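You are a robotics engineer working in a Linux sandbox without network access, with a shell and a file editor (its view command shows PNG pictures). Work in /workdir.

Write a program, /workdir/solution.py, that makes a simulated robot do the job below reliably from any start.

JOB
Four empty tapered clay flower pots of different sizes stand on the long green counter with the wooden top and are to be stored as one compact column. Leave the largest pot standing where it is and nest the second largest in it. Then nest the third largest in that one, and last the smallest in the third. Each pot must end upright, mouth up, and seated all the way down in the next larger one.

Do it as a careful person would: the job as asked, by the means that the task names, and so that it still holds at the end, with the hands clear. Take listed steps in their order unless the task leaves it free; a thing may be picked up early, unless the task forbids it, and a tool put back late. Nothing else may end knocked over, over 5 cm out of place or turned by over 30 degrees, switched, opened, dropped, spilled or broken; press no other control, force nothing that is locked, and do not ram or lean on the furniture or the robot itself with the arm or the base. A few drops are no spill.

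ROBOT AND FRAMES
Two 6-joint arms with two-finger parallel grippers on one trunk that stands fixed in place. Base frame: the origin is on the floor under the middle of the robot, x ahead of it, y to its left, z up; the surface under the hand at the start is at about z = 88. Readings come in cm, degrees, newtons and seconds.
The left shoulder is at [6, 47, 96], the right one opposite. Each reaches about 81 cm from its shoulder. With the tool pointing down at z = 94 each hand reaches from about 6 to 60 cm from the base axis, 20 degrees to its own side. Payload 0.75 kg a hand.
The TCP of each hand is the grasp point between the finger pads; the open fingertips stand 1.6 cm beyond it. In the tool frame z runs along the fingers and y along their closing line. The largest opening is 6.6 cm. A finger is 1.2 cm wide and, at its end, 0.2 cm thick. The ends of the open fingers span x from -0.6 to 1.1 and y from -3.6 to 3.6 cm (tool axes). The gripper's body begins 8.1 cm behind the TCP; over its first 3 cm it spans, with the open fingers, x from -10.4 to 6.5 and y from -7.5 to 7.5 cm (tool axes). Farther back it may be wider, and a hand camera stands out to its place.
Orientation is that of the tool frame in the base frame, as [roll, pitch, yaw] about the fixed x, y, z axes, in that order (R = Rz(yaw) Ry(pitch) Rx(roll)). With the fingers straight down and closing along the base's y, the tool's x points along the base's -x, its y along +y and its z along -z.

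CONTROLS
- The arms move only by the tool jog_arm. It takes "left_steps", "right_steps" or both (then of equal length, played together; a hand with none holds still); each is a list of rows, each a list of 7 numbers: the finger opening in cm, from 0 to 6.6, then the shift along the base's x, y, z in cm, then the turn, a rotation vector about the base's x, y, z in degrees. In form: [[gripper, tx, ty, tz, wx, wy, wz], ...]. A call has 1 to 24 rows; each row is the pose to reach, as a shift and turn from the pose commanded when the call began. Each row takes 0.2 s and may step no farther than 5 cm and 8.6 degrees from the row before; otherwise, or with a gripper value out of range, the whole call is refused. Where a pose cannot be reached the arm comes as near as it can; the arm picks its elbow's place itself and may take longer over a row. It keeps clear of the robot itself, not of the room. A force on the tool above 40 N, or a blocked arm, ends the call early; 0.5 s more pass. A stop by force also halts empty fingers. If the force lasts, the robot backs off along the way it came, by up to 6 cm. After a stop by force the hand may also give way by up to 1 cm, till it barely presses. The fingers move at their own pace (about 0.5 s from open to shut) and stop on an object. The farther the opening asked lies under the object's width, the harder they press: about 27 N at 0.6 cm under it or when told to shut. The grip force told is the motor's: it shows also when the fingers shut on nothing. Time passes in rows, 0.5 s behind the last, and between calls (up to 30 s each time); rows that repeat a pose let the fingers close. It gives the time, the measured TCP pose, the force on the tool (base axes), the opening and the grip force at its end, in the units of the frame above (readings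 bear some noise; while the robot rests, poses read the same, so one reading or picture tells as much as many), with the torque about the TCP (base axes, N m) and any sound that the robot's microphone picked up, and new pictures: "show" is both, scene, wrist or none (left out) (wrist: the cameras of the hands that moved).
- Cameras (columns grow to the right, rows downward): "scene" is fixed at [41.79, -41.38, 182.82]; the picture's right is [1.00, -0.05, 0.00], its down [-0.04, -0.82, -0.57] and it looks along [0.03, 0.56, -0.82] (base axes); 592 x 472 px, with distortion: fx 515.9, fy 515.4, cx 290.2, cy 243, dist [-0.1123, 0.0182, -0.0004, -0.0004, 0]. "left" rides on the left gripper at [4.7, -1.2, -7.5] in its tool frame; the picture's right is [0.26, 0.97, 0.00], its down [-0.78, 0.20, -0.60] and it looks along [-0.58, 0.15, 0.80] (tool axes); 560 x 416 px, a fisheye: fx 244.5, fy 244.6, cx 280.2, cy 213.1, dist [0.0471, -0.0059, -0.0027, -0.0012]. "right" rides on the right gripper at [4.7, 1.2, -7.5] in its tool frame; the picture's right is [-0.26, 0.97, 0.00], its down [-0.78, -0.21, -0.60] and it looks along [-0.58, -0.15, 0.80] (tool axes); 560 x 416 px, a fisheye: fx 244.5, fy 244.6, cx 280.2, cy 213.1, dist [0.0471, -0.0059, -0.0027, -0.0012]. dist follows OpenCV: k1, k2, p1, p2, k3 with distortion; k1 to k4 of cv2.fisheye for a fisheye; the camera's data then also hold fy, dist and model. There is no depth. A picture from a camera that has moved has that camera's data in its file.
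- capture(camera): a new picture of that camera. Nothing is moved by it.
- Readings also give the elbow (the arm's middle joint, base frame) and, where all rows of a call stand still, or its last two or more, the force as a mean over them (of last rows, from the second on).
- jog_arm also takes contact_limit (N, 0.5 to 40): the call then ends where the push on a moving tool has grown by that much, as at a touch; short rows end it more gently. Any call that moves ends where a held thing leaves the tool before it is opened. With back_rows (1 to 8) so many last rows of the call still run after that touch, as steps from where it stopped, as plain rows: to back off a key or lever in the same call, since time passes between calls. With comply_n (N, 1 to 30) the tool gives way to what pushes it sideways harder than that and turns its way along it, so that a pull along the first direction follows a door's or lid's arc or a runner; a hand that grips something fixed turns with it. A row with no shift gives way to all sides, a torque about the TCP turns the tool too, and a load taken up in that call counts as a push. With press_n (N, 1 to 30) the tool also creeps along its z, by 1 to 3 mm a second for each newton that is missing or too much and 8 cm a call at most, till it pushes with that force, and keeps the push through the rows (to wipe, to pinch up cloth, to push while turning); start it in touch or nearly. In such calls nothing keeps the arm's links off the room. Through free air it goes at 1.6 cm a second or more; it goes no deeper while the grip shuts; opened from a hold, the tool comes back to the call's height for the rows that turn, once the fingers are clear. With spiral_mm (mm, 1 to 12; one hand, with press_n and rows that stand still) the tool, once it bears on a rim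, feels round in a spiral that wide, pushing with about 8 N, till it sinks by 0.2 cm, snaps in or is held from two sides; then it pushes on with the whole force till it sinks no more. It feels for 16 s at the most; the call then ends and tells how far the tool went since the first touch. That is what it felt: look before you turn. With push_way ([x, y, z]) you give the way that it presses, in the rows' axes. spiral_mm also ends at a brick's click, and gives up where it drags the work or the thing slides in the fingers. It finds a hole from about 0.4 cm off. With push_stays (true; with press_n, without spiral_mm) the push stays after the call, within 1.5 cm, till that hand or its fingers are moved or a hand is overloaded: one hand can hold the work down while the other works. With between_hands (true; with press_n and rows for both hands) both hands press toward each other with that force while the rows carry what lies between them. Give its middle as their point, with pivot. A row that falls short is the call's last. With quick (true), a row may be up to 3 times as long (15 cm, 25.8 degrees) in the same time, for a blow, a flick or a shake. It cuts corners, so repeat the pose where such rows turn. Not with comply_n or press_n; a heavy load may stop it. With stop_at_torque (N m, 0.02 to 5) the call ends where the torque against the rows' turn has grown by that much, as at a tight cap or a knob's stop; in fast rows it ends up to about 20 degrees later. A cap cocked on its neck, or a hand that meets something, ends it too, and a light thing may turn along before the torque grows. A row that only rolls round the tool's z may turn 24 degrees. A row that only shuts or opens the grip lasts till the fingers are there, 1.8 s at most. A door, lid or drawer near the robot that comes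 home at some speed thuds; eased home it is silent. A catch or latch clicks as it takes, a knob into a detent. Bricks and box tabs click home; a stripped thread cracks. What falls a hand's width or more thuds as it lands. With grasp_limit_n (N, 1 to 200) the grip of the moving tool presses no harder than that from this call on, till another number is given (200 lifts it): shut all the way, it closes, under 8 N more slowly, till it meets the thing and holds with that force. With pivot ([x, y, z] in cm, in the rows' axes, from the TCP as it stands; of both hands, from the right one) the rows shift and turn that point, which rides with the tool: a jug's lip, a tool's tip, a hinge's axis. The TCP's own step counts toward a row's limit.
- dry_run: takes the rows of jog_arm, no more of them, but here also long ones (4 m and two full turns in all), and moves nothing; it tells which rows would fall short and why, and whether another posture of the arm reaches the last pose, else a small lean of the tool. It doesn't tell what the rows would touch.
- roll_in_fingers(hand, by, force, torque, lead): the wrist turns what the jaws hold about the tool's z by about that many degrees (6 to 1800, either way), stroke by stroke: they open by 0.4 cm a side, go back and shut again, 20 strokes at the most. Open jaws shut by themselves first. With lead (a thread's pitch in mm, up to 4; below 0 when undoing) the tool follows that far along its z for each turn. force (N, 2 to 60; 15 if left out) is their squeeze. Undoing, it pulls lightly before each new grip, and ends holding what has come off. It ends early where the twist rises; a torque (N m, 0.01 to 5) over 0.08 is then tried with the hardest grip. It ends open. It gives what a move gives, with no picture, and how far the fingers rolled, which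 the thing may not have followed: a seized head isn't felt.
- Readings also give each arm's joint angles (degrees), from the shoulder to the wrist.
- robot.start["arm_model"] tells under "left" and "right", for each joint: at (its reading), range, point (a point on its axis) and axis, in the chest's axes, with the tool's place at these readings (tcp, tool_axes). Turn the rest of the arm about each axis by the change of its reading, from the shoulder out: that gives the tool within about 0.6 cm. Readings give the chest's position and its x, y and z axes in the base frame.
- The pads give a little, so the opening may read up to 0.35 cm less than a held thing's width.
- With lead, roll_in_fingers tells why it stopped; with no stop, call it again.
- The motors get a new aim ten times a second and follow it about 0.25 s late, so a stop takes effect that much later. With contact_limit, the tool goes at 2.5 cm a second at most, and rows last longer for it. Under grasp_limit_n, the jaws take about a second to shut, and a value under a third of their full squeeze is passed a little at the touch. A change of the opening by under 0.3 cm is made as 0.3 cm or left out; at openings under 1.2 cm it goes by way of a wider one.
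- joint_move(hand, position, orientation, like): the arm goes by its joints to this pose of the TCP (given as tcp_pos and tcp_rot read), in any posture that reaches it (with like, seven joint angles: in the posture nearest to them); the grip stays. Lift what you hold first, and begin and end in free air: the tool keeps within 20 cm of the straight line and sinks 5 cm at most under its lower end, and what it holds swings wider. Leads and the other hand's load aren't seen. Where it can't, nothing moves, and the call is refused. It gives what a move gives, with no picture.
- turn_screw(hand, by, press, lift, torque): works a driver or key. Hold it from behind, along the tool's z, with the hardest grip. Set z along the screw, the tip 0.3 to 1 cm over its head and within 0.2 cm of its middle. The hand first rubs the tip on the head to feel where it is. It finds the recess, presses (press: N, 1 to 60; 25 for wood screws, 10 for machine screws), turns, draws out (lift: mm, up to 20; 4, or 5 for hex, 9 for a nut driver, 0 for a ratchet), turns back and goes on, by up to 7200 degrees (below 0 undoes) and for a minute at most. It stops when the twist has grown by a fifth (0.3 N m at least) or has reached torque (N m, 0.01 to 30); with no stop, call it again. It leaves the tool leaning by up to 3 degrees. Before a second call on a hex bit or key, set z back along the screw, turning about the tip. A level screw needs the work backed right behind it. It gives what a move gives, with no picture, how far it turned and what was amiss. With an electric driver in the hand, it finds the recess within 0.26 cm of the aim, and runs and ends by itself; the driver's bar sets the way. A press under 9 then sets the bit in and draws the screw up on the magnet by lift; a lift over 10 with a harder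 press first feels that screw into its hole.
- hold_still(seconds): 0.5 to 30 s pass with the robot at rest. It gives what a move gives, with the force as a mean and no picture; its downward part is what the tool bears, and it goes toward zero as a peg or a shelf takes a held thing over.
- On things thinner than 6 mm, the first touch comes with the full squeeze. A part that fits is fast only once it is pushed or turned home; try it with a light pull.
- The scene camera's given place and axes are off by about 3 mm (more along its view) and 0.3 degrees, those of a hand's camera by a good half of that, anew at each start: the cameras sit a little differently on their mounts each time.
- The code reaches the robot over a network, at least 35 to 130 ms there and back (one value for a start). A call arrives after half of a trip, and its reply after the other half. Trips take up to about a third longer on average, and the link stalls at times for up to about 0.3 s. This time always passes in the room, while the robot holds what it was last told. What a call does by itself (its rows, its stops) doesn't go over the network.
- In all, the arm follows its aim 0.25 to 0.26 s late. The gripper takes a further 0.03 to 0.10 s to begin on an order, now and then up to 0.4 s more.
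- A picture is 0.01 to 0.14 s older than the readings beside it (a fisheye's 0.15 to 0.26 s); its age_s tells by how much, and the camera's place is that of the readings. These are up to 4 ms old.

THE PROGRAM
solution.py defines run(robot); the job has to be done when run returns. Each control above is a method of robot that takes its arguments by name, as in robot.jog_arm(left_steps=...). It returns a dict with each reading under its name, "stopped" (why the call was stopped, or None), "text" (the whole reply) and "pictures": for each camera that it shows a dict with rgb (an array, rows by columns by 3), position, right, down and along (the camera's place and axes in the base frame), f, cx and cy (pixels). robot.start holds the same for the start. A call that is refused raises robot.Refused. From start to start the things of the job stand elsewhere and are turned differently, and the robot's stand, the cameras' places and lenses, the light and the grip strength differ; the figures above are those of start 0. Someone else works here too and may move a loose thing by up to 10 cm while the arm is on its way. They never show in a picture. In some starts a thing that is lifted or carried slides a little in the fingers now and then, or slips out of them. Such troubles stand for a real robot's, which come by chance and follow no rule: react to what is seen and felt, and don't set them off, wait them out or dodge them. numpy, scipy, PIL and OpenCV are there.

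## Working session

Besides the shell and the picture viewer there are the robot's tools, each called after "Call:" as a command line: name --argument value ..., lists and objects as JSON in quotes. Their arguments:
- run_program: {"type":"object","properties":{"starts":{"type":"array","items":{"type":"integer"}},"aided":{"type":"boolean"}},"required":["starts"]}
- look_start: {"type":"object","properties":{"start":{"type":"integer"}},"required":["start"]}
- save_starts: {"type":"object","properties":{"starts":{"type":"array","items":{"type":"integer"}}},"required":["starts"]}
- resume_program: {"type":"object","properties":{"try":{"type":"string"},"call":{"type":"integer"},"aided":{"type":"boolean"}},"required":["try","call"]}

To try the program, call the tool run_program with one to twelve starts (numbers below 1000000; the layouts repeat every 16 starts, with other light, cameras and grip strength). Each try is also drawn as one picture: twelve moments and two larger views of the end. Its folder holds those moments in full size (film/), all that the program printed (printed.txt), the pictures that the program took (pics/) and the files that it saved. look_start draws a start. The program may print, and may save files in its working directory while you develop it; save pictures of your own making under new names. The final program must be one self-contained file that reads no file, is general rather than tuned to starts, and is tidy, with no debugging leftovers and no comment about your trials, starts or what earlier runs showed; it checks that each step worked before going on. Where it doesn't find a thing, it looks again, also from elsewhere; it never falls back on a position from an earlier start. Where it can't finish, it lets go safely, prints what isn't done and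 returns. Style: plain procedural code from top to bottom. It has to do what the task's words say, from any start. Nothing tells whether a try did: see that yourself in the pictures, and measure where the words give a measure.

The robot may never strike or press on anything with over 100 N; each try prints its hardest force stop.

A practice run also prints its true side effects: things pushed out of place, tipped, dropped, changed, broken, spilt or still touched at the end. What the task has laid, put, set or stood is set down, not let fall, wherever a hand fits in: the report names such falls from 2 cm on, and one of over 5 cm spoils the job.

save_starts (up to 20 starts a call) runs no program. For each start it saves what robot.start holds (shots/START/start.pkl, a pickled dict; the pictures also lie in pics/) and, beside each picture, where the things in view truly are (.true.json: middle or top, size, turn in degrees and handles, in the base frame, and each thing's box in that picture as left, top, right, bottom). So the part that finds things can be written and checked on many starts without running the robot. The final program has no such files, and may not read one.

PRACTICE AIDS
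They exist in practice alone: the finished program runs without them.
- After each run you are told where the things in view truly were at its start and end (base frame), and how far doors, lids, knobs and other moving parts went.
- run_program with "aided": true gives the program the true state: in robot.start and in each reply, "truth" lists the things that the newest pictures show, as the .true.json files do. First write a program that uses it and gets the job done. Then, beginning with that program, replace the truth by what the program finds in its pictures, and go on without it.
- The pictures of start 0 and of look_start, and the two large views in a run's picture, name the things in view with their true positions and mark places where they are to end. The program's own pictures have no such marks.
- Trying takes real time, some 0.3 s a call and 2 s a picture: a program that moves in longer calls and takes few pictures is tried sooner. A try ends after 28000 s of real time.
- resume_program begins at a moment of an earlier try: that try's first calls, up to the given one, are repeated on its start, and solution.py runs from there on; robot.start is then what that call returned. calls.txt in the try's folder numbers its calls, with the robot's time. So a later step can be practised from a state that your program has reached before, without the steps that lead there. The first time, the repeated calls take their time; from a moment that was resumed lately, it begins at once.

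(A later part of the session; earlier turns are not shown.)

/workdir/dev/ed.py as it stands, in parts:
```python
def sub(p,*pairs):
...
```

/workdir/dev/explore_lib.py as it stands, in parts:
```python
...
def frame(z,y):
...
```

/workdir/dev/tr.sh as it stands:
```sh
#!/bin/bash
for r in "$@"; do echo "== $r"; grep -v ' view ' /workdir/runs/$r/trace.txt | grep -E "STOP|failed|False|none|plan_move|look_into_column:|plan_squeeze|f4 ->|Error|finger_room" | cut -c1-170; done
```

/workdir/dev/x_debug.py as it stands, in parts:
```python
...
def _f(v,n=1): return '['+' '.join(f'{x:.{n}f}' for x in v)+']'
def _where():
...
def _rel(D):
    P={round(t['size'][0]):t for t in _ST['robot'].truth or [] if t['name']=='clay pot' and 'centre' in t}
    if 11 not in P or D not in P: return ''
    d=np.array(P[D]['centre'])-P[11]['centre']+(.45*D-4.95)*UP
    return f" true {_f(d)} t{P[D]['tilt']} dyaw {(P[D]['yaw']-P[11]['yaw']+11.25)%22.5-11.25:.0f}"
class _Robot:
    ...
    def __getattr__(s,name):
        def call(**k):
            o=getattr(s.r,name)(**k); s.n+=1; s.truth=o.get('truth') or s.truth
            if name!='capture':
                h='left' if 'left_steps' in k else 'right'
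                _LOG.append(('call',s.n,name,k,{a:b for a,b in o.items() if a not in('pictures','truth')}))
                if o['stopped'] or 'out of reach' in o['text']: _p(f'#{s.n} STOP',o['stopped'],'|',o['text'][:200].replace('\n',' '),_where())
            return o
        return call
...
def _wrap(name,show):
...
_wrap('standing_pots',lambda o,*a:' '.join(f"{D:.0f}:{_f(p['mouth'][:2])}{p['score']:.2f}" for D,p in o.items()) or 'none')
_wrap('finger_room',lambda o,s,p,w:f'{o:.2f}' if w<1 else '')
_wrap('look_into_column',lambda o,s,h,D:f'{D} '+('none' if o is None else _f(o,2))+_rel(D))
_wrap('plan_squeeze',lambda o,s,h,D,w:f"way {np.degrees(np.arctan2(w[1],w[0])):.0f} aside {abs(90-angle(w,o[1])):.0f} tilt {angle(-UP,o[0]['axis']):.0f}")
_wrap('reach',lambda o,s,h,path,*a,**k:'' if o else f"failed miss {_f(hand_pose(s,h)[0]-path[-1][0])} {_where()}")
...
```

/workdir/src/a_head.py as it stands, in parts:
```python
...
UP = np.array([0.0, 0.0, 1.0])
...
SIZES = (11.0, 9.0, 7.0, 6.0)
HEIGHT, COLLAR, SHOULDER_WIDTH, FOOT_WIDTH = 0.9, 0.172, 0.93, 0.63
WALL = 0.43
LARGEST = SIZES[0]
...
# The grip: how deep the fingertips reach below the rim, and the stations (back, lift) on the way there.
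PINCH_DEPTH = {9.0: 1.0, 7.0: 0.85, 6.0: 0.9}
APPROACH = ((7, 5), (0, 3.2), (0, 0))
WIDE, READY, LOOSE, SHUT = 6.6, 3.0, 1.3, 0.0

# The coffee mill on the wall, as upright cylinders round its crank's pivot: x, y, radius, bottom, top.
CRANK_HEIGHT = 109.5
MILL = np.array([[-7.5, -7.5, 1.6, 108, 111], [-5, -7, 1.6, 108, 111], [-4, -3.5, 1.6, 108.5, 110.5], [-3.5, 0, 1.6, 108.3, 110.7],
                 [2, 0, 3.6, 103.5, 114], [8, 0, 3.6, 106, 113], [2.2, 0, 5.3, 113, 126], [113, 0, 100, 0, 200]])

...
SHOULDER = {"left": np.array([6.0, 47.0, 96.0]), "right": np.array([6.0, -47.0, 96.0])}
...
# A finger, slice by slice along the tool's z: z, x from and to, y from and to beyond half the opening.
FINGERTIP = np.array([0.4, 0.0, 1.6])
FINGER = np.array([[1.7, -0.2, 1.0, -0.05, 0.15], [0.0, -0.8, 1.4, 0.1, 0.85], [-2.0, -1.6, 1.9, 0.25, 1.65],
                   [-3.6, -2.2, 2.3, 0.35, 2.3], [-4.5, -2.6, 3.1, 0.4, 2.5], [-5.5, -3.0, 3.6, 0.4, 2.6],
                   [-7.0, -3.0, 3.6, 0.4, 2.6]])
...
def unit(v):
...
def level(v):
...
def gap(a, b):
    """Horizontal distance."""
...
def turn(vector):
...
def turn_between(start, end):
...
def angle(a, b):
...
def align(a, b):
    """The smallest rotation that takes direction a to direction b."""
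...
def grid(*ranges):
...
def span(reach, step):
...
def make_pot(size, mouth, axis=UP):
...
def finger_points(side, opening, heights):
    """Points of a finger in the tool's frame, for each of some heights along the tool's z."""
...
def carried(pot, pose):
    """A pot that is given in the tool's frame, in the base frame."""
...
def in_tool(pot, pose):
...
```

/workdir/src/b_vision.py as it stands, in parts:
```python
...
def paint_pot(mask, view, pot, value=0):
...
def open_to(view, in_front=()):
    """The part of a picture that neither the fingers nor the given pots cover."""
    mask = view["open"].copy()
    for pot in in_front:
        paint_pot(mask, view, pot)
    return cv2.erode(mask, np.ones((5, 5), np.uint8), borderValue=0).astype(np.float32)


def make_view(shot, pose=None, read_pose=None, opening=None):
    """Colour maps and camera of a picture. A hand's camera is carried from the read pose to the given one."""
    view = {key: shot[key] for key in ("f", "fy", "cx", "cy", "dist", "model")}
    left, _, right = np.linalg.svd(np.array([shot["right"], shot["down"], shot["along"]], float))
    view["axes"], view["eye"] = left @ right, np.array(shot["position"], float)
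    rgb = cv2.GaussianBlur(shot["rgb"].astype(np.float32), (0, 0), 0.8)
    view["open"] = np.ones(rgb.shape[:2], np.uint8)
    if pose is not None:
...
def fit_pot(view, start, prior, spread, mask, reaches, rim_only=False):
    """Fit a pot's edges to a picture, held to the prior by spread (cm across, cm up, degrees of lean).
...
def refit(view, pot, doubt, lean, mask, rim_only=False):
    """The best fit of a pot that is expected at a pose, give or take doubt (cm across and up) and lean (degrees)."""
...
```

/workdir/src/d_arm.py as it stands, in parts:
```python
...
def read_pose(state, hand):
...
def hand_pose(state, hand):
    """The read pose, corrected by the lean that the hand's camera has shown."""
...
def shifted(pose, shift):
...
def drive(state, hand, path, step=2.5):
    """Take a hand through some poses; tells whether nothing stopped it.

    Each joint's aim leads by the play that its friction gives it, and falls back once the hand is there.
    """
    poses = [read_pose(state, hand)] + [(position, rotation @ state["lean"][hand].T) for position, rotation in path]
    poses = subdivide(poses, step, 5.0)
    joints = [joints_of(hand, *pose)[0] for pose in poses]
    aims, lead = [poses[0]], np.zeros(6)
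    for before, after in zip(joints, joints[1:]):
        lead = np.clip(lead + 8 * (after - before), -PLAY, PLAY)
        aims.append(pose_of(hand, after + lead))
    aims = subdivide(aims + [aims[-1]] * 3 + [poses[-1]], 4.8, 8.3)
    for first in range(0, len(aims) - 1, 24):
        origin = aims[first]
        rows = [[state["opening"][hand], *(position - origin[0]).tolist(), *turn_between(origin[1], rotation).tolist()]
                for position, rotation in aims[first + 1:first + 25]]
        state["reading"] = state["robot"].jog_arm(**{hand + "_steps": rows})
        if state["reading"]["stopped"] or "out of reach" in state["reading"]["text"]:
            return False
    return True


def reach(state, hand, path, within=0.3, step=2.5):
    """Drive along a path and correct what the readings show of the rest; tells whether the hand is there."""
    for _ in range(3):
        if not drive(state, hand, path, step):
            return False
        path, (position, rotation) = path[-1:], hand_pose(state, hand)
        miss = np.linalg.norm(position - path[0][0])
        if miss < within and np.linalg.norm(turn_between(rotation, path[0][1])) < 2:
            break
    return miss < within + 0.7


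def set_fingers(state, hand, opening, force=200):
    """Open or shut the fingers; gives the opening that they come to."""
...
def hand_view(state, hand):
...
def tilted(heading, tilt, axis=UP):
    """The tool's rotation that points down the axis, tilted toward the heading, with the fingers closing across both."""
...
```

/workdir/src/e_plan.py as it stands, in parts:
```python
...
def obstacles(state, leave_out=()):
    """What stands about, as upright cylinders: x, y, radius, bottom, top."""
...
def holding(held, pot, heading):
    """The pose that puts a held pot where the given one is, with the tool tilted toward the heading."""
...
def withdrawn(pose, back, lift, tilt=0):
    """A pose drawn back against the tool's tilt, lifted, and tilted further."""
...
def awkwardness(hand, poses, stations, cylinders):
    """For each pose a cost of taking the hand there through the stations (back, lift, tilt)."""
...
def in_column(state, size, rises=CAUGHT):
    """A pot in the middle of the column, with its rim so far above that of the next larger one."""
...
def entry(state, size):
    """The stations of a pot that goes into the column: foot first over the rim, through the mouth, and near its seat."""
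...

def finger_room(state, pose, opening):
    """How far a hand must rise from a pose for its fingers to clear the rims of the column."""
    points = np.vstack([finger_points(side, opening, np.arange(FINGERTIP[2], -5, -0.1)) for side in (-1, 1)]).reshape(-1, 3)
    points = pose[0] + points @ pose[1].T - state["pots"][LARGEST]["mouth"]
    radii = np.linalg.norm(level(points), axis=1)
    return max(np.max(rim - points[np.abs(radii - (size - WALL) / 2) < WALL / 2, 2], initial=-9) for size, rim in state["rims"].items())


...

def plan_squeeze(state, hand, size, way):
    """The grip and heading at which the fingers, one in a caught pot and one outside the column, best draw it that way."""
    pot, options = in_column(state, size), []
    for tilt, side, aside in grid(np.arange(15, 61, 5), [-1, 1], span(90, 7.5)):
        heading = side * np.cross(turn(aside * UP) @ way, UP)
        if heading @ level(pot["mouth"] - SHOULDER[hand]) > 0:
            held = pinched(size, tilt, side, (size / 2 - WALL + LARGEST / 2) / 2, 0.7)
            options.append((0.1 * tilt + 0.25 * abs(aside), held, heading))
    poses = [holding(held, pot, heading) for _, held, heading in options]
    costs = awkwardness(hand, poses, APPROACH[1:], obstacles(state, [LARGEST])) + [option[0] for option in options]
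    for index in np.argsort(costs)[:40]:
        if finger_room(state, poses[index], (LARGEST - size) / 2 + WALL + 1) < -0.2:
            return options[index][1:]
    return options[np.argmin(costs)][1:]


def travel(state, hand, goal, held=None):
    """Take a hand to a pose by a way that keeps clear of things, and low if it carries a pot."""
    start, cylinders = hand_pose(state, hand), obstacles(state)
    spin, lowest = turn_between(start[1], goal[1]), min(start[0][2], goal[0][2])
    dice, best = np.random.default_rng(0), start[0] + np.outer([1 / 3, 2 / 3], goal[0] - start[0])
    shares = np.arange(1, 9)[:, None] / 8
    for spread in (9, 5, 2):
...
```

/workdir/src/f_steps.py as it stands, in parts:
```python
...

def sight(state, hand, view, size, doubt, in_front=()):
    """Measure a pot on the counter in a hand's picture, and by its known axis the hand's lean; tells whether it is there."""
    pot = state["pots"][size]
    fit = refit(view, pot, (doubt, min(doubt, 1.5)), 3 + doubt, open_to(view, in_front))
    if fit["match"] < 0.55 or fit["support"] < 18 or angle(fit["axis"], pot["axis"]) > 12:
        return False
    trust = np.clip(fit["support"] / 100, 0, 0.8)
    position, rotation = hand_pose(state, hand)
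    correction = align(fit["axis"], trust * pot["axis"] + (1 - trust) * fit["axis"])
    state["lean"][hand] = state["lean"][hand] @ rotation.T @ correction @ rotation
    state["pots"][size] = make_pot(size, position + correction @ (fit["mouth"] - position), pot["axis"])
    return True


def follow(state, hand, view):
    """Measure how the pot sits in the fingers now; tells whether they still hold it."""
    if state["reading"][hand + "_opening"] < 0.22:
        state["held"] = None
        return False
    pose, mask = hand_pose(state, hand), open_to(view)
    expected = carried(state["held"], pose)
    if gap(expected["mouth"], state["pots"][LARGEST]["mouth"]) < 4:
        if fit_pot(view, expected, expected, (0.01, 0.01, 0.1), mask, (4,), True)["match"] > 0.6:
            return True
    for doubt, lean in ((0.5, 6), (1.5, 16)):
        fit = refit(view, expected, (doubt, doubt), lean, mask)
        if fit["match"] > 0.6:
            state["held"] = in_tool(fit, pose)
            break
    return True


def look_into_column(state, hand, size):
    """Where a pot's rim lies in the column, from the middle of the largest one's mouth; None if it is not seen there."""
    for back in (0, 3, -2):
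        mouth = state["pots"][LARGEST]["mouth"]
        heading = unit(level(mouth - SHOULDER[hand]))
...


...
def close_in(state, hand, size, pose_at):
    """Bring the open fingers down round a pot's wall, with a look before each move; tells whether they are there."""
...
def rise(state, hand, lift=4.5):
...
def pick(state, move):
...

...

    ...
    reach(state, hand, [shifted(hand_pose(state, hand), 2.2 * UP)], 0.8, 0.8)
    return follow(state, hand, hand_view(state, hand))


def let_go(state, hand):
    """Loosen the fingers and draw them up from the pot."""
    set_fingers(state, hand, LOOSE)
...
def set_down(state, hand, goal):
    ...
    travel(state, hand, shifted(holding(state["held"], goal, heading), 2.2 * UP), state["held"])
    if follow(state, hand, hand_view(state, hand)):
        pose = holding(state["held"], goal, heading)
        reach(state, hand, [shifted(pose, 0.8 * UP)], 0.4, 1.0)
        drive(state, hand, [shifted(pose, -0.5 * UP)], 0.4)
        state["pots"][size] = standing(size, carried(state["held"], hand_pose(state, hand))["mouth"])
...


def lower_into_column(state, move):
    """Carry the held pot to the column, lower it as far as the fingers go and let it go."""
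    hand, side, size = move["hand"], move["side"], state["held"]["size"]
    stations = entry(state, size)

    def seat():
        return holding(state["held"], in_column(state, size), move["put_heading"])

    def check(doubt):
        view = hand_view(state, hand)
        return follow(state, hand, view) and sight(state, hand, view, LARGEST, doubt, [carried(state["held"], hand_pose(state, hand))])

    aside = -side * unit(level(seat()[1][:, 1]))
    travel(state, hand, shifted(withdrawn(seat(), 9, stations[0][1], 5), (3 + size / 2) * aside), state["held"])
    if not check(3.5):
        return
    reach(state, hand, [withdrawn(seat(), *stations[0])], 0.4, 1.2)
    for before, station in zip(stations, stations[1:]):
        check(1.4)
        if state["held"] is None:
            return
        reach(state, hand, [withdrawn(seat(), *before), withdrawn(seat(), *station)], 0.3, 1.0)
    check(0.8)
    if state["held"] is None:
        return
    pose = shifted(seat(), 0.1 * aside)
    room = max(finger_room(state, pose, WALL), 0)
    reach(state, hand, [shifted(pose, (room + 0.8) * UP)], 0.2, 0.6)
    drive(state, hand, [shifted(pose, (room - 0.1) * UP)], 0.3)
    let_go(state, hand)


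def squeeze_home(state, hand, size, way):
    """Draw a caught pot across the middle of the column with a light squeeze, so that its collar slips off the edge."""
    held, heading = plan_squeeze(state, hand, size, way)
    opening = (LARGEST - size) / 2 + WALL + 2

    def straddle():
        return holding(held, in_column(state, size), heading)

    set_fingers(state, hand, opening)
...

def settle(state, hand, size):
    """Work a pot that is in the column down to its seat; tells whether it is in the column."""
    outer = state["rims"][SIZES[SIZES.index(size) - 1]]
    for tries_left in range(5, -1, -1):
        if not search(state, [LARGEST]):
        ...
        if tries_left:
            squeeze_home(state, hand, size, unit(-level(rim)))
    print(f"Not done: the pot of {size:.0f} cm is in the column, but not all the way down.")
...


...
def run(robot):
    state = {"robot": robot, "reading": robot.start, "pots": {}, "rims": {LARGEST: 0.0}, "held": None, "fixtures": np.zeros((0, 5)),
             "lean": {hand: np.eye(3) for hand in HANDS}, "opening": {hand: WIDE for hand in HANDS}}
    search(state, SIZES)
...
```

```bash
cd /workdir && cp -r src tmp/src_v2 && cat > tmp/e1.py <<'E'
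import sys; sys.path.insert(0,'/workdir/dev')
from ed import sub
sub('src/a_head.py',
('0.9, 0.172, 0.93, 0.63\nWALL = 0.43','0.9, 0.175, 0.95, 0.63\nWALL = 0.46'),
('PINCH_DEPTH = {9.0: 1.0, 7.0: 0.85, 6.0: 0.9}','PINCH_DEPTH = {9.0: 1.15, 7.0: 1.0, 6.0: 0.9}'),
('FINGERTIP = np.array([0.4, 0.0, 1.6])','FINGERTIP = np.array([0.4, 0.0, 1.85])'),
('''[[1.7, -0.2, 1.0, -0.05, 0.15], [0.0, -0.8, 1.4, 0.1, 0.85], [-2.0, -1.6, 1.9, 0.25, 1.65],
                   [-3.6, -2.2, 2.3, 0.35, 2.3],''','''[[1.85, -0.2, 1.0, -0.05, 0.4], [0.0, -0.8, 1.4, 0.1, 1.25], [-2.0, -1.6, 1.9, 0.25, 2.0],
                   [-3.6, -2.2, 2.3, 0.35, 2.4],'''))
sub('src/b_vision.py',
('''    return cv2.erode(mask, np.ones((5, 5), np.uint8), borderValue=0).astype(np.float32)
''','''    return cv2.erode(mask, np.ones((5, 5), np.uint8), borderValue=0).astype(np.float32)


def open_against(view, pot, behind):
    """The same for a pot before another one, without that part of its outline where clay meets clay."""
    inside = np.zeros_like(view["open"])
    paint_pot(inside, view, pot, 1)
    inside = cv2.erode(inside, np.ones((13, 13), np.uint8))
    return np.maximum(open_to(view, [behind]), open_to(view) * inside)
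'''))
sub('src/d_arm.py',
('''    poses = [read_pose(state, hand)] + [(position''','''    start = state["aim"].pop(hand, None) or read_pose(state, hand)
    poses = [start] + [(position'''),
('''def reach(state, hand, path, within=0.3, step=2.5):
    """Drive along a path and correct what the readings show of the rest; tells whether the hand is there."""
    for _ in range(3):
        if not drive(state, hand, path, step):
            return False
        path, (position, rotation) = path[-1:], hand_pose(state, hand)
        miss = np.linalg.norm(position - path[0][0])
        if miss < within and np.linalg.norm(turn_between(rotation, path[0][1])) < 2:
            break
    return miss < within + 0.7
''','''def touch(state, hand, path, step):
    """Drive once to where something may be in the way. The next move sets out from the aim, so that pushes do not add up."""
    if drive(state, hand, path, step):
        state["aim"][hand] = path[-1][0], path[-1][1] @ state["lean"][hand].T


def reach(state, hand, path, within=0.3, step=2.5):
    """Drive along a path and correct what the readings show of the rest; tells whether the hand is there."""
    goal, misses = path[-1], []
    for _ in range(3):
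        if not drive(state, hand, [goal] if misses else path, step):
            return False
        position, rotation = hand_pose(state, hand)
        misses.append(goal[0] - position)
        size = np.linalg.norm(misses[-1])
        if size < within and np.linalg.norm(turn_between(rotation, goal[1])) < 2:
            break
        if len(misses) > 1 and size > 0.45 and misses[-1] @ misses[-2] > 0.6 * misses[-2] @ misses[-2]:
            state["aim"][hand] = position + np.sum(misses, 0), read_pose(state, hand)[1]
            break
    return size < within + 0.5
'''))
s=open('/workdir/src/e_plan.py').read()
a=s.index('def plan_squeeze'); b=s.index('def travel')
s=s[:a]+'''def plan_nudge(state, hand, size, way):
    """The tool's rotation, and its first and last place from the column's mouth, for a push in a caught pot about that way."""
    pot, column, options = in_column(state, size), state["pots"][LARGEST]["mouth"], []
    outward = unit(level(column - SHOULDER[hand]))
    for tilt, aside in grid(np.arange(10, 61, 4), span(36, 12)):
        rotation = tilted(turn(aside * UP) @ outward, tilt)
        points = fingers(SHUT) @ rotation.T
        sunk = points[points[:, 2] < points[:, 2].min() + NUDGE_DEPTH]
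        position = pot["mouth"] - level(sunk.mean(0)) - sunk[:, 2].max() * UP
        spots = level(sunk - sunk.mean(0))
        for astray in span(90, 15):
            push = turn(astray * UP) @ way
            free = np.min(np.sqrt(np.maximum((size / 2 - WALL) ** 2 - (spots @ np.cross(UP, push)) ** 2, 0)) - spots @ push)
            first, last = (position + distance * push for distance in (max(free - 1.2, 0), free + NUDGE_BEYOND))
            options.append((0.1 * tilt + 0.03 * abs(aside) + 0.004 * astray ** 2, rotation, first, last))
    costs = awkwardness(hand, [(last, rotation) for _, rotation, _, last in options], [(0, 0), (0, 3)], obstacles(state, [LARGEST]))
    costs += [cost + 40 * max(finger_room(state, (last, rotation), SHUT) + 0.1, 0) for cost, rotation, _, last in options]
    _, rotation, first, last = options[np.argmin(costs)]
    return rotation, first - column, last - column


'''+s[b:]
open('/workdir/src/e_plan.py','w').write(s)
sub('src/e_plan.py',
('''def finger_room(''','''def fingers(opening):
    """Points of both fingers in the tool's frame."""
    return np.vstack([finger_points(side, opening, np.arange(FINGERTIP[2], -5, -0.15)) for side in (-1, 1)]).reshape(-1, 3)


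def finger_room('''),
('''    points = np.vstack([finger_points(side, opening, np.arange(FINGERTIP[2], -5, -0.1)) for side in (-1, 1)]).reshape(-1, 3)
    points = pose[0] + points @''','''    points = pose[0] + fingers(opening) @'''))
sub('src/a_head.py',('WIDE, READY, LOOSE, SHUT = 6.6, 3.0, 1.3, 0.0\n','''WIDE, READY, LOOSE, SHUT = 6.6, 3.0, 1.3, 0.0

# A pot is let go this far to the hand's side of the column's middle, so that a push ahead frees it if it is caught.
# For the push the shut fingers dip this far into it, and go this far beyond where they would centre it.
SHORT_OF_MIDDLE, NUDGE_DEPTH, NUDGE_BEYOND = 0.4, 0.8, 0.35
'''))
s=open('/workdir/src/f_steps.py').read()
a=s.index('def sight'); b=s.index('def look_into_column')
s=s[:a]+'''def sight(state, hand, view, size, doubt, in_front=()):
    """Measure a pot on the counter in a hand's picture, and by its known axis the hand's lean; tells whether it is there."""
    pot = state["pots"][size]
    fit = refit(view, pot, (doubt, min(doubt, 1.5)), 3 + doubt, open_to(view, in_front))
    if fit["match"] < 0.55 or fit["support"] < 18 or angle(fit["axis"], pot["axis"]) > 3 + 2.5 * doubt:
        return False
    trust = np.clip(fit["support"] / 100, 0, 0.8)
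    position, rotation = hand_pose(state, hand)
    correction = align(fit["axis"], trust * pot["axis"] + (1 - trust) * fit["axis"])
    state["lean"][hand] = state["lean"][hand] @ rotation.T @ correction @ rotation
    mouth = position + correction @ (fit["mouth"] - position)
    if in_front and doubt < 2:
        mouth[2] = (mouth[2] + 2 * pot["mouth"][2]) / 3
    state["pots"][size] = make_pot(size, mouth, pot["axis"])
    return True


def follow(state, hand, view):
    """Measure how the pot sits in the fingers now; tells whether it is seen there."""
    if state["reading"][hand + "_opening"] < 0.22:
        state["held"] = None
        return False
    pose = hand_pose(state, hand)
    expected = carried(state["held"], pose)
    mask = open_against(view, expected, state["pots"][LARGEST])
    if gap(expected["mouth"], state["pots"][LARGEST]["mouth"]) < 4:
        return fit_pot(view, expected, expected, (0.01, 0.01, 0.1), mask, (4,))["match"] > 0.45
    for doubt, lean in ((0.5, 6), (1.5, 16)):
        fit = refit(view, expected, (doubt, doubt), lean, mask)
        if fit["match"] > 0.6:
            state["held"] = in_tool(fit, pose)
            return True
    return False


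'''+s[b:]
a=s.index('def lower_into_column'); b=s.index('def settle')
s=s[:a]+'''def lower_into_column(state, move):
    """Carry the held pot to the column, lower it as far as the fingers go and let it go."""
    hand, side, size, heading = move["hand"], move["side"], state["held"]["size"], move["put_heading"]
    stations = entry(state, size)

    def seat():
        return holding(state["held"], in_column(state, size), heading)

    def check(doubt):
        view = hand_view(state, hand)
        follow(state, hand, view)
        return state["held"] and sight(state, hand, view, LARGEST, doubt, [carried(state["held"], hand_pose(state, hand))])

    aside = -side * unit(level(seat()[1][:, 1]))
    travel(state, hand, shifted(withdrawn(seat(), 9, stations[0][1], 5), (3 + size / 2) * aside), state["held"])
    if not check(3.5):
        return
    reach(state, hand, [withdrawn(seat(), *stations[0])], 0.4, 1.2)
    for before, station in zip(stations, stations[1:]):
        check(1.4)
        if state["held"] is None:
            return
        reach(state, hand, [withdrawn(seat(), *before), withdrawn(seat(), *station)], 0.3, 1.0)
    check(0.8)
    if state["held"] is None:
        return
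    pose = shifted(seat(), -SHORT_OF_MIDDLE * heading)
    touch(state, hand, [shifted(pose, max(finger_room(state, pose, LOOSE), 0) * UP)], 0.4)
    let_go(state, hand)


def nudge(state, hand, size, way):
    """Push a caught pot from inside across the middle of the column, so that its collar slips off the edge."""
    rotation, first, last = plan_nudge(state, hand, size, way)

    def pose(place=first):
        return state["pots"][LARGEST]["mouth"] + place, rotation

    set_fingers(state, hand, SHUT)
    travel(state, hand, withdrawn(pose(), 2, 4))
    if close_in(state, hand, LARGEST, pose):
        touch(state, hand, [pose(last)], 0.25)
        touch(state, hand, [pose()], 0.6)
    rise(state, hand)


'''+s[b:]
s=s.replace('squeeze_home(state, hand, size, unit(-level(rim)))','nudge(state, hand, size, unit(0.15 * unit(level(state["pots"][LARGEST]["mouth"] - SHOULDER[hand])) - level(rim)))')
s=s.replace('"fixtures": np.zeros((0, 5)),\n             "lean"','"fixtures": np.zeros((0, 5)),\n             "aim": {}, "lean"')
s=s.replace('''    return follow(state, hand, hand_view(state, hand))


def let_go''','''    follow(state, hand, hand_view(state, hand))
    return state["held"] is not None


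def let_go''')
s=s.replace('''    if follow(state, hand, hand_view(state, hand)):
        pose = holding''','''    follow(state, hand, hand_view(state, hand))
    if state["held"]:
        pose = holding''')
s=s.replace('drive(state, hand, [shifted(pose, -0.5 * UP)], 0.4)','touch(state, hand, [shifted(pose, -0.5 * UP)], 0.4)')
s=s.replace('range(5, -1, -1)','range(3, -1, -1)')
open('/workdir/src/f_steps.py','w').write(s)
sub('dev/x_debug.py',
('''_wrap('plan_squeeze',lambda o,s,h,D,w:f"way {np.degrees(np.arctan2(w[1],w[0])):.0f} aside {abs(90-angle(w,o[1])):.0f} tilt {angle(-UP,o[0]['axis']):.0f}")''',
'''_az=lambda w:f'{np.degrees(np.arctan2(w[1],w[0])):.0f}'
_wrap('plan_nudge',lambda o,s,h,D,w:f"way {_az(w)} push {_az(o[2]-o[1])} heading {_az(o[0][:,2])} tilt {angle(-UP,o[0][:,2]):.0f} room {_fr(s,(s['pots'][11]['mouth']+o[2],o[0]),0):.1f}")
_wrap('touch',lambda o,s,h,path,*a:f"miss {_f(hand_pose(s,h)[0]-path[-1][0])} F {_f(s['reading'][h+'_contact_force'],0)} {_where()}")
_wrap('follow',lambda o,*a:'' if o else 'False')
_wrap('sight',lambda o,*a:'' if o else 'False')'''),
("_wrap('finger_room',lambda o,s,p,w:f'{o:.2f}' if w<1 else '')","_fr=finger_room\n_wrap('finger_room',lambda o,s,p,w:f'{o:.2f}' if w>1 else '')"),
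("return f\" true {_f(d)} t{P[D]['tilt']}","return f\" true {_f(d)} col {_f(P[11]['centre'][:2])}y{P[11]['yaw']:.0f} t{P[D]['tilt']}"),
("o['text'][:200].replace('\\n',' ')","o['text'][o['text'].find('chest axes'):].split('\\n',1)[-1][:160].replace('\\n',' ')"))
sub('dev/tr.sh',('plan_squeeze|f4 ->','plan_nudge|touch:'))
E
python tmp/e1.py && python build.py dev/x_debug.py
```

```text
1126 lines
```

Call:
run_program --starts '[13,8,3,6]' --aided true

```text
start 13: the program ran to its end; ended at 274 s after 164 calls; force stops 0; side effects: none; picture: runs/014_start13/film.png
truly, at the start (base frame, cm): clay pot middle [29.4, 4.8, 92.0], turned 1.0 degrees; clay pot middle [56.4, -30.0, 91.1], turned 97.0 degrees; clay pot top [29.4, 4.8, 88.5], turned 1.0 degrees; clay pot middle [39.9, -38.2, 90.7], turned -70.0 degrees; clay pot top [56.4, -30.0, 88.5], turned 97.0 degrees; waffle iron lid middle [47.8, 57.0, 98.0], turned to -0.0 degrees (shut 0.0, open 105.0); batter jug middle [36.9, 29.8, 93.0], turned 30.0 degrees; clay pot middle [48.3, -14.5, 92.9], turned 15.0 degrees; waffle iron middle [49.5, 57.0, 92.7], turned -90.0 degrees; coffee mill crank middle [65.5, -43.8, 109.5], turned to 0.0 degrees (shut 0.0, open 360.0)
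truly, at the end (base frame, cm): clay pot middle [48.2, -14.7, 92.9], turned -31.0 degrees; clay pot middle [48.2, -14.6, 92.6], turned 104.0 degrees; clay pot middle [48.2, -14.6, 93.9], turned -31.0 degrees; waffle iron lid middle [47.8, 57.0, 98.0], turned to -0.0 degrees (shut 0.0, open 105.0); batter jug middle [36.9, 29.8, 93.0], turned 30.0 degrees; waffle iron middle [49.5, 57.0, 92.7], turned -90.0 degrees
truly, parts that move: waffle iron lid turns from 0 (shut) to 105 (open) degrees: -0 at the start, -0 to -0 on the way, -0 at the end; coffee mill crank turns from 0 (shut) to 360 (open) degrees: 0 at the start, 0 to 0 on the way, 0 at the end; Bougies drawer slides from 0 (shut) to 409 (open) mm: 0 at the start, 0 to 0 on the way, 0 at the end; kettle lid turns from 0 (shut) to 82 (open) degrees: -0 at the start, -0 to -0 on the way, -0 at the end; Bouchons drawer slides from 0 (shut) to 409 (open) mm: 0 at the start, 0 to 0 on the way, 0 at the end; Serviettes drawer slides from 0 (shut) to 409 (open) mm: 0 at the start, 0 to 0 on the way, 0 at the end; waffle iron switch turns from 0 (shut) to 48 (open) degrees: 0 at the start, 0 to 0 on the way, 0 at the end; kettle switch turns from 0 (shut) to 14 (open) degrees: 0 at the start, 0 to 0 on the way, 0 at the end
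Not done: the pots of 6 cm are not nested.

start 8: the program ran to its end; ended at 272 s after 170 calls; force stops 0; side effects: none; picture: runs/014_start8/film.png
truly, at the start (base frame, cm): clay pot middle [32.8, 4.8, 92.0], turned -7.0 degrees; clay pot top [46.6, -5.0, 88.5], turned 82.0 degrees; clay pot middle [50.2, -28.8, 91.1], turned 179.0 degrees; clay pot top [32.8, 4.8, 88.5], turned -7.0 degrees; clay pot middle [36.1, -31.2, 90.7], turned -96.0 degrees; clay pot top [50.2, -28.8, 88.5], turned 179.0 degrees; batter jug middle [36.9, 39.8, 93.0], turned 30.0 degrees; waffle iron lid middle [47.8, 67.0, 98.0], turned to -0.0 degrees (shut 0.0, open 105.0); waffle iron middle [49.5, 67.0, 92.7], turned -90.0 degrees; coffee mill crank middle [65.6, -33.8, 109.5], turned to 0.0 degrees (shut 0.0, open 360.0); clay pot middle [46.6, -5.0, 92.9], turned 82.0 degrees; cream jug middle [62.6, 32.6, 94.0], turned 10.0 degrees
truly, at the end (base frame, cm): clay pot middle [47.6, -5.0, 93.6], turned -7.0 degrees; clay pot top [47.5, -5.1, 88.5], turned 93.0 degrees; clay pot middle [47.6, -5.0, 93.2], turned 173.0 degrees; clay pot top [47.7, -5.0, 90.0], turned -7.0 degrees; clay pot middle [36.1, -31.2, 90.7], turned -96.0 degrees; clay pot top [47.6, -5.0, 90.6], turned 173.0 degrees; batter jug middle [36.9, 39.8, 93.0], turned 30.0 degrees; waffle iron lid middle [47.8, 67.0, 98.0], turned to -0.0 degrees (shut 0.0, open 105.0); waffle iron middle [49.5, 67.0, 92.7], turned -90.0 degrees; kettle lid middle [55.1, -68.5, 109.5], turned to -0.0 degrees (shut 0.0, open 82.0); cream jug middle [62.6, 32.6, 94.0], turned 10.0 degrees; coffee mill crank middle [65.6, -33.8, 109.5], turned to 0.0 degrees (shut 0.0, open 360.0)
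truly, parts that move: waffle iron lid turns from 0 (shut) to 105 (open) degrees: -0 at the start, -0 to -0 on the way, -0 at the end; coffee mill crank turns from 0 (shut) to 360 (open) degrees: 0 at the start, 0 to 0 on the way, 0 at the end; Bougies drawer slides from 0 (shut) to 409 (open) mm: 0 at the start, 0 to 0 on the way, 0 at the end; kettle lid turns from 0 (shut) to 82 (open) degrees: -0 at the start, -0 to -0 on the way, -0 at the end; Bouchons drawer slides from 0 (shut) to 409 (open) mm: 0 at the start, 0 to 0 on the way, 0 at the end; Serviettes drawer slides from 0 (shut) to 409 (open) mm: 0 at the start, 0 to 0 on the way, 0 at the end; waffle iron switch turns from 0 (shut) to 48 (open) degrees: 0 at the start, 0 to 0 on the way, 0 at the end; Moules drawer slides from 0 (shut) to 409 (open) mm: 0 at the start, 0 to 0 on the way, 0 at the end
Not done: the pot of 9 cm is in the column, but not all the way down.
Not done: the pots of 6 cm are not nested.

start 3: the program ran to its end; ended at 315 s after 199 calls; force stops 0; side effects: none; picture: runs/014_start3/film.png
truly, at the start (base frame, cm): clay pot middle [33.1, 22.0, 92.0], turned 67.0 degrees; clay pot middle [58.7, -25.7, 91.1], turned -40.0 degrees; clay pot top [33.1, 22.0, 88.5], turned 67.0 degrees; clay pot middle [32.8, -5.9, 90.7], turned -20.0 degrees; clay pot top [58.7, -25.7, 88.5], turned -40.0 degrees; clay pot middle [48.1, -1.5, 92.9], turned -179.0 degrees; coffee mill crank middle [65.6, -23.8, 109.5], turned to 0.0 degrees (shut 0.0, open 360.0)
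truly, at the end (base frame, cm): clay pot middle [47.9, -1.3, 92.9], turned 48.0 degrees; clay pot middle [48.0, -1.1, 93.5], turned -21.0 degrees; clay pot middle [48.0, -1.1, 95.8], turned -42.0 degrees; batter jug middle [36.9, 49.8, 93.0], turned 30.0 degrees; waffle iron lid middle [47.8, 77.0, 98.0], turned to -0.0 degrees (shut 0.0, open 105.0); cream jug middle [62.6, 42.6, 94.0], turned 10.0 degrees; waffle iron middle [49.5, 77.0, 92.7], turned -90.0 degrees; Bouchons drawer middle [49.2, 35.0, 75.6], slid to 0.0 (shut 0.0, open 40.9)
truly, parts that move: coffee mill crank turns from 0 (shut) to 360 (open) degrees: 0 at the start, 0 to 0 on the way, 0 at the end; waffle iron lid turns from 0 (shut) to 105 (open) degrees: -0 at the start, -0 to -0 on the way, -0 at the end; kettle lid turns from 0 (shut) to 82 (open) degrees: -0 at the start, -0 to -0 on the way, -0 at the end; Bougies drawer slides from 0 (shut) to 409 (open) mm: 0 at the start, 0 to 0 on the way, 0 at the end; Bouchons drawer slides from 0 (shut) to 409 (open) mm: 0 at the start, 0 to 0 on the way, 0 at the end; Serviettes drawer slides from 0 (shut) to 409 (open) mm: 0 at the start, 0 to 0 on the way, 0 at the end; kettle switch turns from 0 (shut) to 14 (open) degrees: 0 at the start, 0 to 0 on the way, 0 at the end
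Not done: the pot of 7 cm is in the column, but not all the way down.
Not done: the pots of 6 cm are not nested.

start 6: the program ran to its end; ended at 263 s after 159 calls; force stops 4, the hardest at 46 N; side effects: clay pot tipped; picture: runs/014_start6/film.png
truly, at the start (base frame, cm): clay pot middle [33.6, 0.7, 92.0], turned 96.0 degrees; clay pot middle [64.3, -35.3, 91.1], turned -152.0 degrees; clay pot top [33.6, 0.7, 88.5], turned 96.0 degrees; clay pot middle [49.3, -19.8, 90.7], turned 27.0 degrees; clay pot top [64.3, -35.3, 88.5], turned -152.0 degrees; batter jug middle [41.9, 44.8, 93.0], turned 30.0 degrees; waffle iron lid middle [52.8, 72.0, 98.0], turned to -0.0 degrees (shut 0.0, open 105.0); coffee mill crank middle [70.5, -28.8, 109.5], turned to 0.0 degrees (shut 0.0, open 360.0); waffle iron middle [54.5, 72.0, 92.7], turned -90.0 degrees; clay pot middle [59.2, -5.1, 92.9], turned 173.0 degrees
truly, at the end (base frame, cm): clay pot middle [60.0, -3.4, 92.9], turned 87.0 degrees; clay pot top [60.0, -3.4, 88.5], turned 177.0 degrees; clay pot middle [60.0, -3.4, 92.6], turned -93.0 degrees; clay pot top [60.0, -3.4, 89.4], turned 87.0 degrees; clay pot middle [49.4, -19.7, 90.4], turned -73.0 degrees; clay pot top [60.0, -3.4, 89.9], turned -93.0 degrees; batter jug middle [41.9, 44.8, 93.0], turned 30.0 degrees; kettle lid middle [60.1, -63.5, 109.5], turned to -0.0 degrees (shut 0.0, open 82.0); slice of bread middle [37.4, -73.0, 88.7]; kettle switch middle [50.3, -68.7, 91.8], turned to 0.0 degrees (shut 0.0, open 14.0); waffle iron lid middle [52.8, 72.0, 98.0], turned to -0.0 degrees (shut 0.0, open 105.0); kettle middle [60.0, -66.3, 99.4], turned -90.0 degrees; kettle base middle [60.0, -63.2, 89.1],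 turned -90.0 degrees; waffle iron middle [54.5, 72.0, 92.7], turned -90.0 degrees
truly, parts that move: waffle iron lid turns from 0 (shut) to 105 (open) degrees: -0 at the start, -0 to -0 on the way, -0 at the end; coffee mill crank turns from 0 (shut) to 360 (open) degrees: 0 at the start, 0 to 0 on the way, 0 at the end; Bougies drawer slides from 0 (shut) to 409 (open) mm: 0 at the start, 0 to 0 on the way, 0 at the end; kettle lid turns from 0 (shut) to 82 (open) degrees: -0 at the start, -0 to -0 on the way, -0 at the end; Bouchons drawer slides from 0 (shut) to 409 (open) mm: 0 at the start, 0 to 0 on the way, 0 at the end; Moules drawer slides from 0 (shut) to 409 (open) mm: 0 at the start, 0 to 0 on the way, 0 at the end; kettle switch turns from 0 (shut) to 14 (open) degrees: 0 at the start, 0 to 0 on the way, 0 at the end
Not done: the pot of 9 cm is in the column, but not all the way down.
solution.py:255: RuntimeWarning: invalid value encountered in divide
  return (fit * usable).sum(1) / (0.65 * usable.sum(1) + 0.35 * seen.sum(1))
Not done: the pots of 6 cm are not nested.
```

```bash
cd /workdir && dev/tr.sh 014_start13 014_start8 | sed -E 's/<nest<run|<settle<nest//' | cut -c1-150
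```

```text
== 014_start13
#9 plan_move: 9.0 right t21 s1 c7 nest True goal [48.6 -15.2 97.6]
#40 finger_room: 1.87
#41 touch: miss [0.1 -0.0 -0.2] F [6 6 -1] lower_into_column
#46 look_into_column: 9.0 [-0.11 0.01 -0.87] true [0.0 0.0 -0.9] col [48.3 -14.5]y15 t0 dyaw 0
#46 plan_move: 7.0 right t21 s1 c7 nest True goal [48.6 -14.6 96.0]
#67 finger_room: 1.55
#68 touch: miss [-0.0 -0.0 0.0] F [-2 -1 -4] lower_into_column
#73 look_into_column: 7.0 [0.05 0.06 -2.45] true [0.0 0.0 -2.1] col [48.3 -14.5]y15 t0 dyaw 0
#73 plan_move: 6.0 right t21 s1 c7 nest True goal [48.6 -14.6 96.0]
#92 finger_room: 1.08
#93 touch: miss [-0.0 0.1 0.2] F [-7 -6 -7] lower_into_column
#98 look_into_column: 6.0 [0.04 0.08 -0.71] true [0.0 0.0 -0.5] col [48.2 -14.6]y15 t1 dyaw 8
#98 plan_nudge: way 10 push 10 heading 37 tilt 18 room -1.7
#108 touch: miss [-0.3 0.2 0.1] F [8 8 6] nudge
#109 touch: miss [-0.2 -0.0 -0.1] F [-7 -6 -6] nudge
#113 look_into_column: 6.0 [0.05 0.06 -0.72] true [0.0 0.0 -0.4] col [48.2 -14.6]y15 t1 dyaw 8
#113 plan_nudge: way 24 push 24 heading 37 tilt 18 room -1.9
#120 sight: False
#120 close_in: False
#125 sight: False
#125 look_into_column: 6.0 [-0.11 -0.04 -0.71] true [0.0 0.0 -0.4] col [48.2 -14.6]y15 t1 dyaw 8
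#125 plan_nudge: way 29 push 29 heading 37 tilt 18 room -2.0
#133 reach: failed miss [0.3 0.3 0.9] close_in<nudge<settle
#134 sight: False
#134 close_in: False
#139 STOP None | chest axes: [[1.0, 0.0, 0.0], [0.0, 1.0, 0.0], [0.0, 0.0, 1.0]] drive<reach<travel
#139 reach: failed miss [-20.9 -49.0 23.9] travel<look_into_column<settle
#139 travel: failed
#141 STOP None | chest axes: [[1.0, 0.0, 0.0], [0.0, 1.0, 0.0], [0.0, 0.0, 1.0]] drive<reach<travel
#141 reach: failed miss [-37.3 -70.6 9.1] travel<look_into_column<settle
#141 travel: failed
#143 STOP None | chest axes: [[1.0, 0.0, 0.0], [0.0, 1.0, 0.0], [0.0, 0.0, 1.0]] drive<reach<travel
#143 reach: failed miss [-48.0 -76.1 8.3] travel<look_into_column<settle
#143 travel: failed
#144 look_into_column: 6.0 none
#144 settle: False
#145 standing_pots: none
#146 STOP None | chest axes: [[1.0, 0.0, 0.0], [0.0, 1.0, 0.0], [0.0, 0.0, 1.0]] drive<reach<travel
#146 reach: failed miss [-38.2 -34.3 4.7] travel<park<search
#146 travel: failed
#147 standing_pots: none
#149 STOP None | chest axes: [[1.0, 0.0, 0.0], [0.0, 1.0, 0.0], [0.0, 0.0, 1.0]] drive<reach<travel
#149 reach: failed miss [-29.0 -46.2 5.7] travel<look_from<search
#149 travel: failed
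#150 standing_pots: none
#151 STOP None | chest axes: [[1.0, 0.0, 0.0], [0.0, 1.0, 0.0], [0.0, 0.0, 1.0]] drive<reach<travel
#151 reach: failed miss [-42.1 -34.8 3.9] travel<park<look_from
#151 travel: failed
#155 standing_pots: none
#159 STOP None | chest axes: [[1.0, -0.0001, 0.0], [0.0001, 1.0, 0.0], [0.0, 0.0, 1.0]] drive<reach<travel
#159 reach: failed miss [-60.6 -54.5 0.8] travel<look_from<search
#159 travel: failed
#160 standing_pots: none
#162 STOP None | chest axes: [[1.0, 0.0, 0.0], [0.0, 1.0, 0.0], [0.0, 0.0, 1.0]] drive<reach<travel
#162 reach: failed miss [-20.4 -66.9 6.6] travel<look_from<search
#162 travel: failed
#163 standing_pots: none
#163 nest: False
#164 STOP None | chest axes: [[1.0, -0.0001, 0.0], [0.0001, 1.0, 0.0], [0.0, 0.0, 1.0]] drive<reach<travel
#164 reach: failed miss [-38.9 -37.2 4.6] travel<park<run
#164 travel: failed
== 014_start8
#5 plan_move: 9.0 right t21 s-1 c8 nest True goal [46.8 -4.6 97.6]
#25 finger_room: 1.74
#26 touch: miss [0.1 0.1 0.1] F [8 9 3] lower_into_column
#31 look_into_column: 9.0 [-0.20 -0.05 -0.09] true [0.0 0.0 -0.2] col [46.6 -5.0]y82 t0 dyaw 6
#31 plan_nudge: way 27 push 27 heading 46 tilt 34 room -9.0
#47 touch: miss [0.1 -0.2 -0.1] F [0 -1 0] nudge
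#48 touch: miss [0.2 0.0 0.1] F [3 4 -1] nudge
#52 look_into_column: 9.0 [-0.02 0.11 -0.25] true [0.1 0.1 -0.2] col [47.0 -5.0]y87 t1 dyaw 8
#52 plan_nudge: way -0 push -0 heading 45 tilt 34 room -2.6
#65 touch: miss [-0.5 0.0 -0.0] F [-12 -9 -5] nudge
#66 touch: miss [0.0 0.0 -0.0] F [13 12 5] nudge
#70 look_into_column: 9.0 [0.00 0.03 -0.29] true [0.2 0.0 -0.2] col [47.0 -5.0]y86 t1 dyaw 10
#70 plan_nudge: way 36 push 36 heading 45 tilt 38 room -9.0
#82 touch: miss [0.1 -0.1 -0.2] F [-11 -13 -6] nudge
#83 touch: miss [0.2 0.1 -0.2] F [2 2 -0] nudge
#87 look_into_column: 9.0 [-0.09 0.07 -0.03] true [0.2 0.2 -0.2] col [47.4 -5.0]y93 t1 dyaw 10
#87 plan_move: 7.0 right t24 s-1 c9 nest True goal [48.1 -4.8 96.6]
#109 finger_room: 1.51
#110 touch: miss [0.1 0.1 -0.1] F [3 3 -3] lower_into_column
#115 look_into_column: 7.0 [-0.05 0.07 -1.28] true [0.1 0.1 -1.5] col [47.5 -5.1]y93 t0 dyaw -10
#115 plan_move: 6.0 right t24 s-1 c9 nest True goal [48.0 -5.2 96.8]
#126 sight: False
#126 close_in: False
#128 pick: False
#128 plan_move: 6.0 right t24 s1 c9 nest True goal [48.0 -5.2 96.8]
#131 sight: False
#131 close_in: False
#133 pick: False
#134 plan_move: 6.0 right t24 s-1 c9 nest True goal [48.0 -5.2 96.8]
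#137 sight: False
#137 close_in: False
#139 pick: False
#140 plan_move: 6.0 right t24 s-1 c9 nest True goal [48.0 -5.2 96.8]
#143 sight: False
#143 close_in: False
#145 pick: False
#146 plan_move: 6.0 right t24 s-1 c9 nest True goal [48.0 -5.2 96.8]
#149 sight: False
#149 close_in: False
#151 pick: False
#152 plan_move: 6.0 right t24 s-1 c9 nest True goal [48.0 -5.2 96.8]
#155 sight: False
#155 close_in: False
#157 pick: False
#158 plan_move: 6.0 right t24 s-1 c9 nest True goal [48.0 -5.2 96.8]
#161 sight: False
#161 close_in: False
#163 pick: False
#164 plan_move: 6.0 right t24 s-1 c9 nest True goal [48.0 -5.2 96.8]
#167 sight: False
#167 close_in: False
#169 pick: False
#169 nest: False
#170 STOP None | chest axes: [[1.0, 0.0, 0.0], [0.0, 1.0, 0.0], [0.0, 0.0, 1.0]] drive<reach<travel
#170 reach: failed miss [0.5 0.4 16.1] travel<park<run
#170 travel: failed
```

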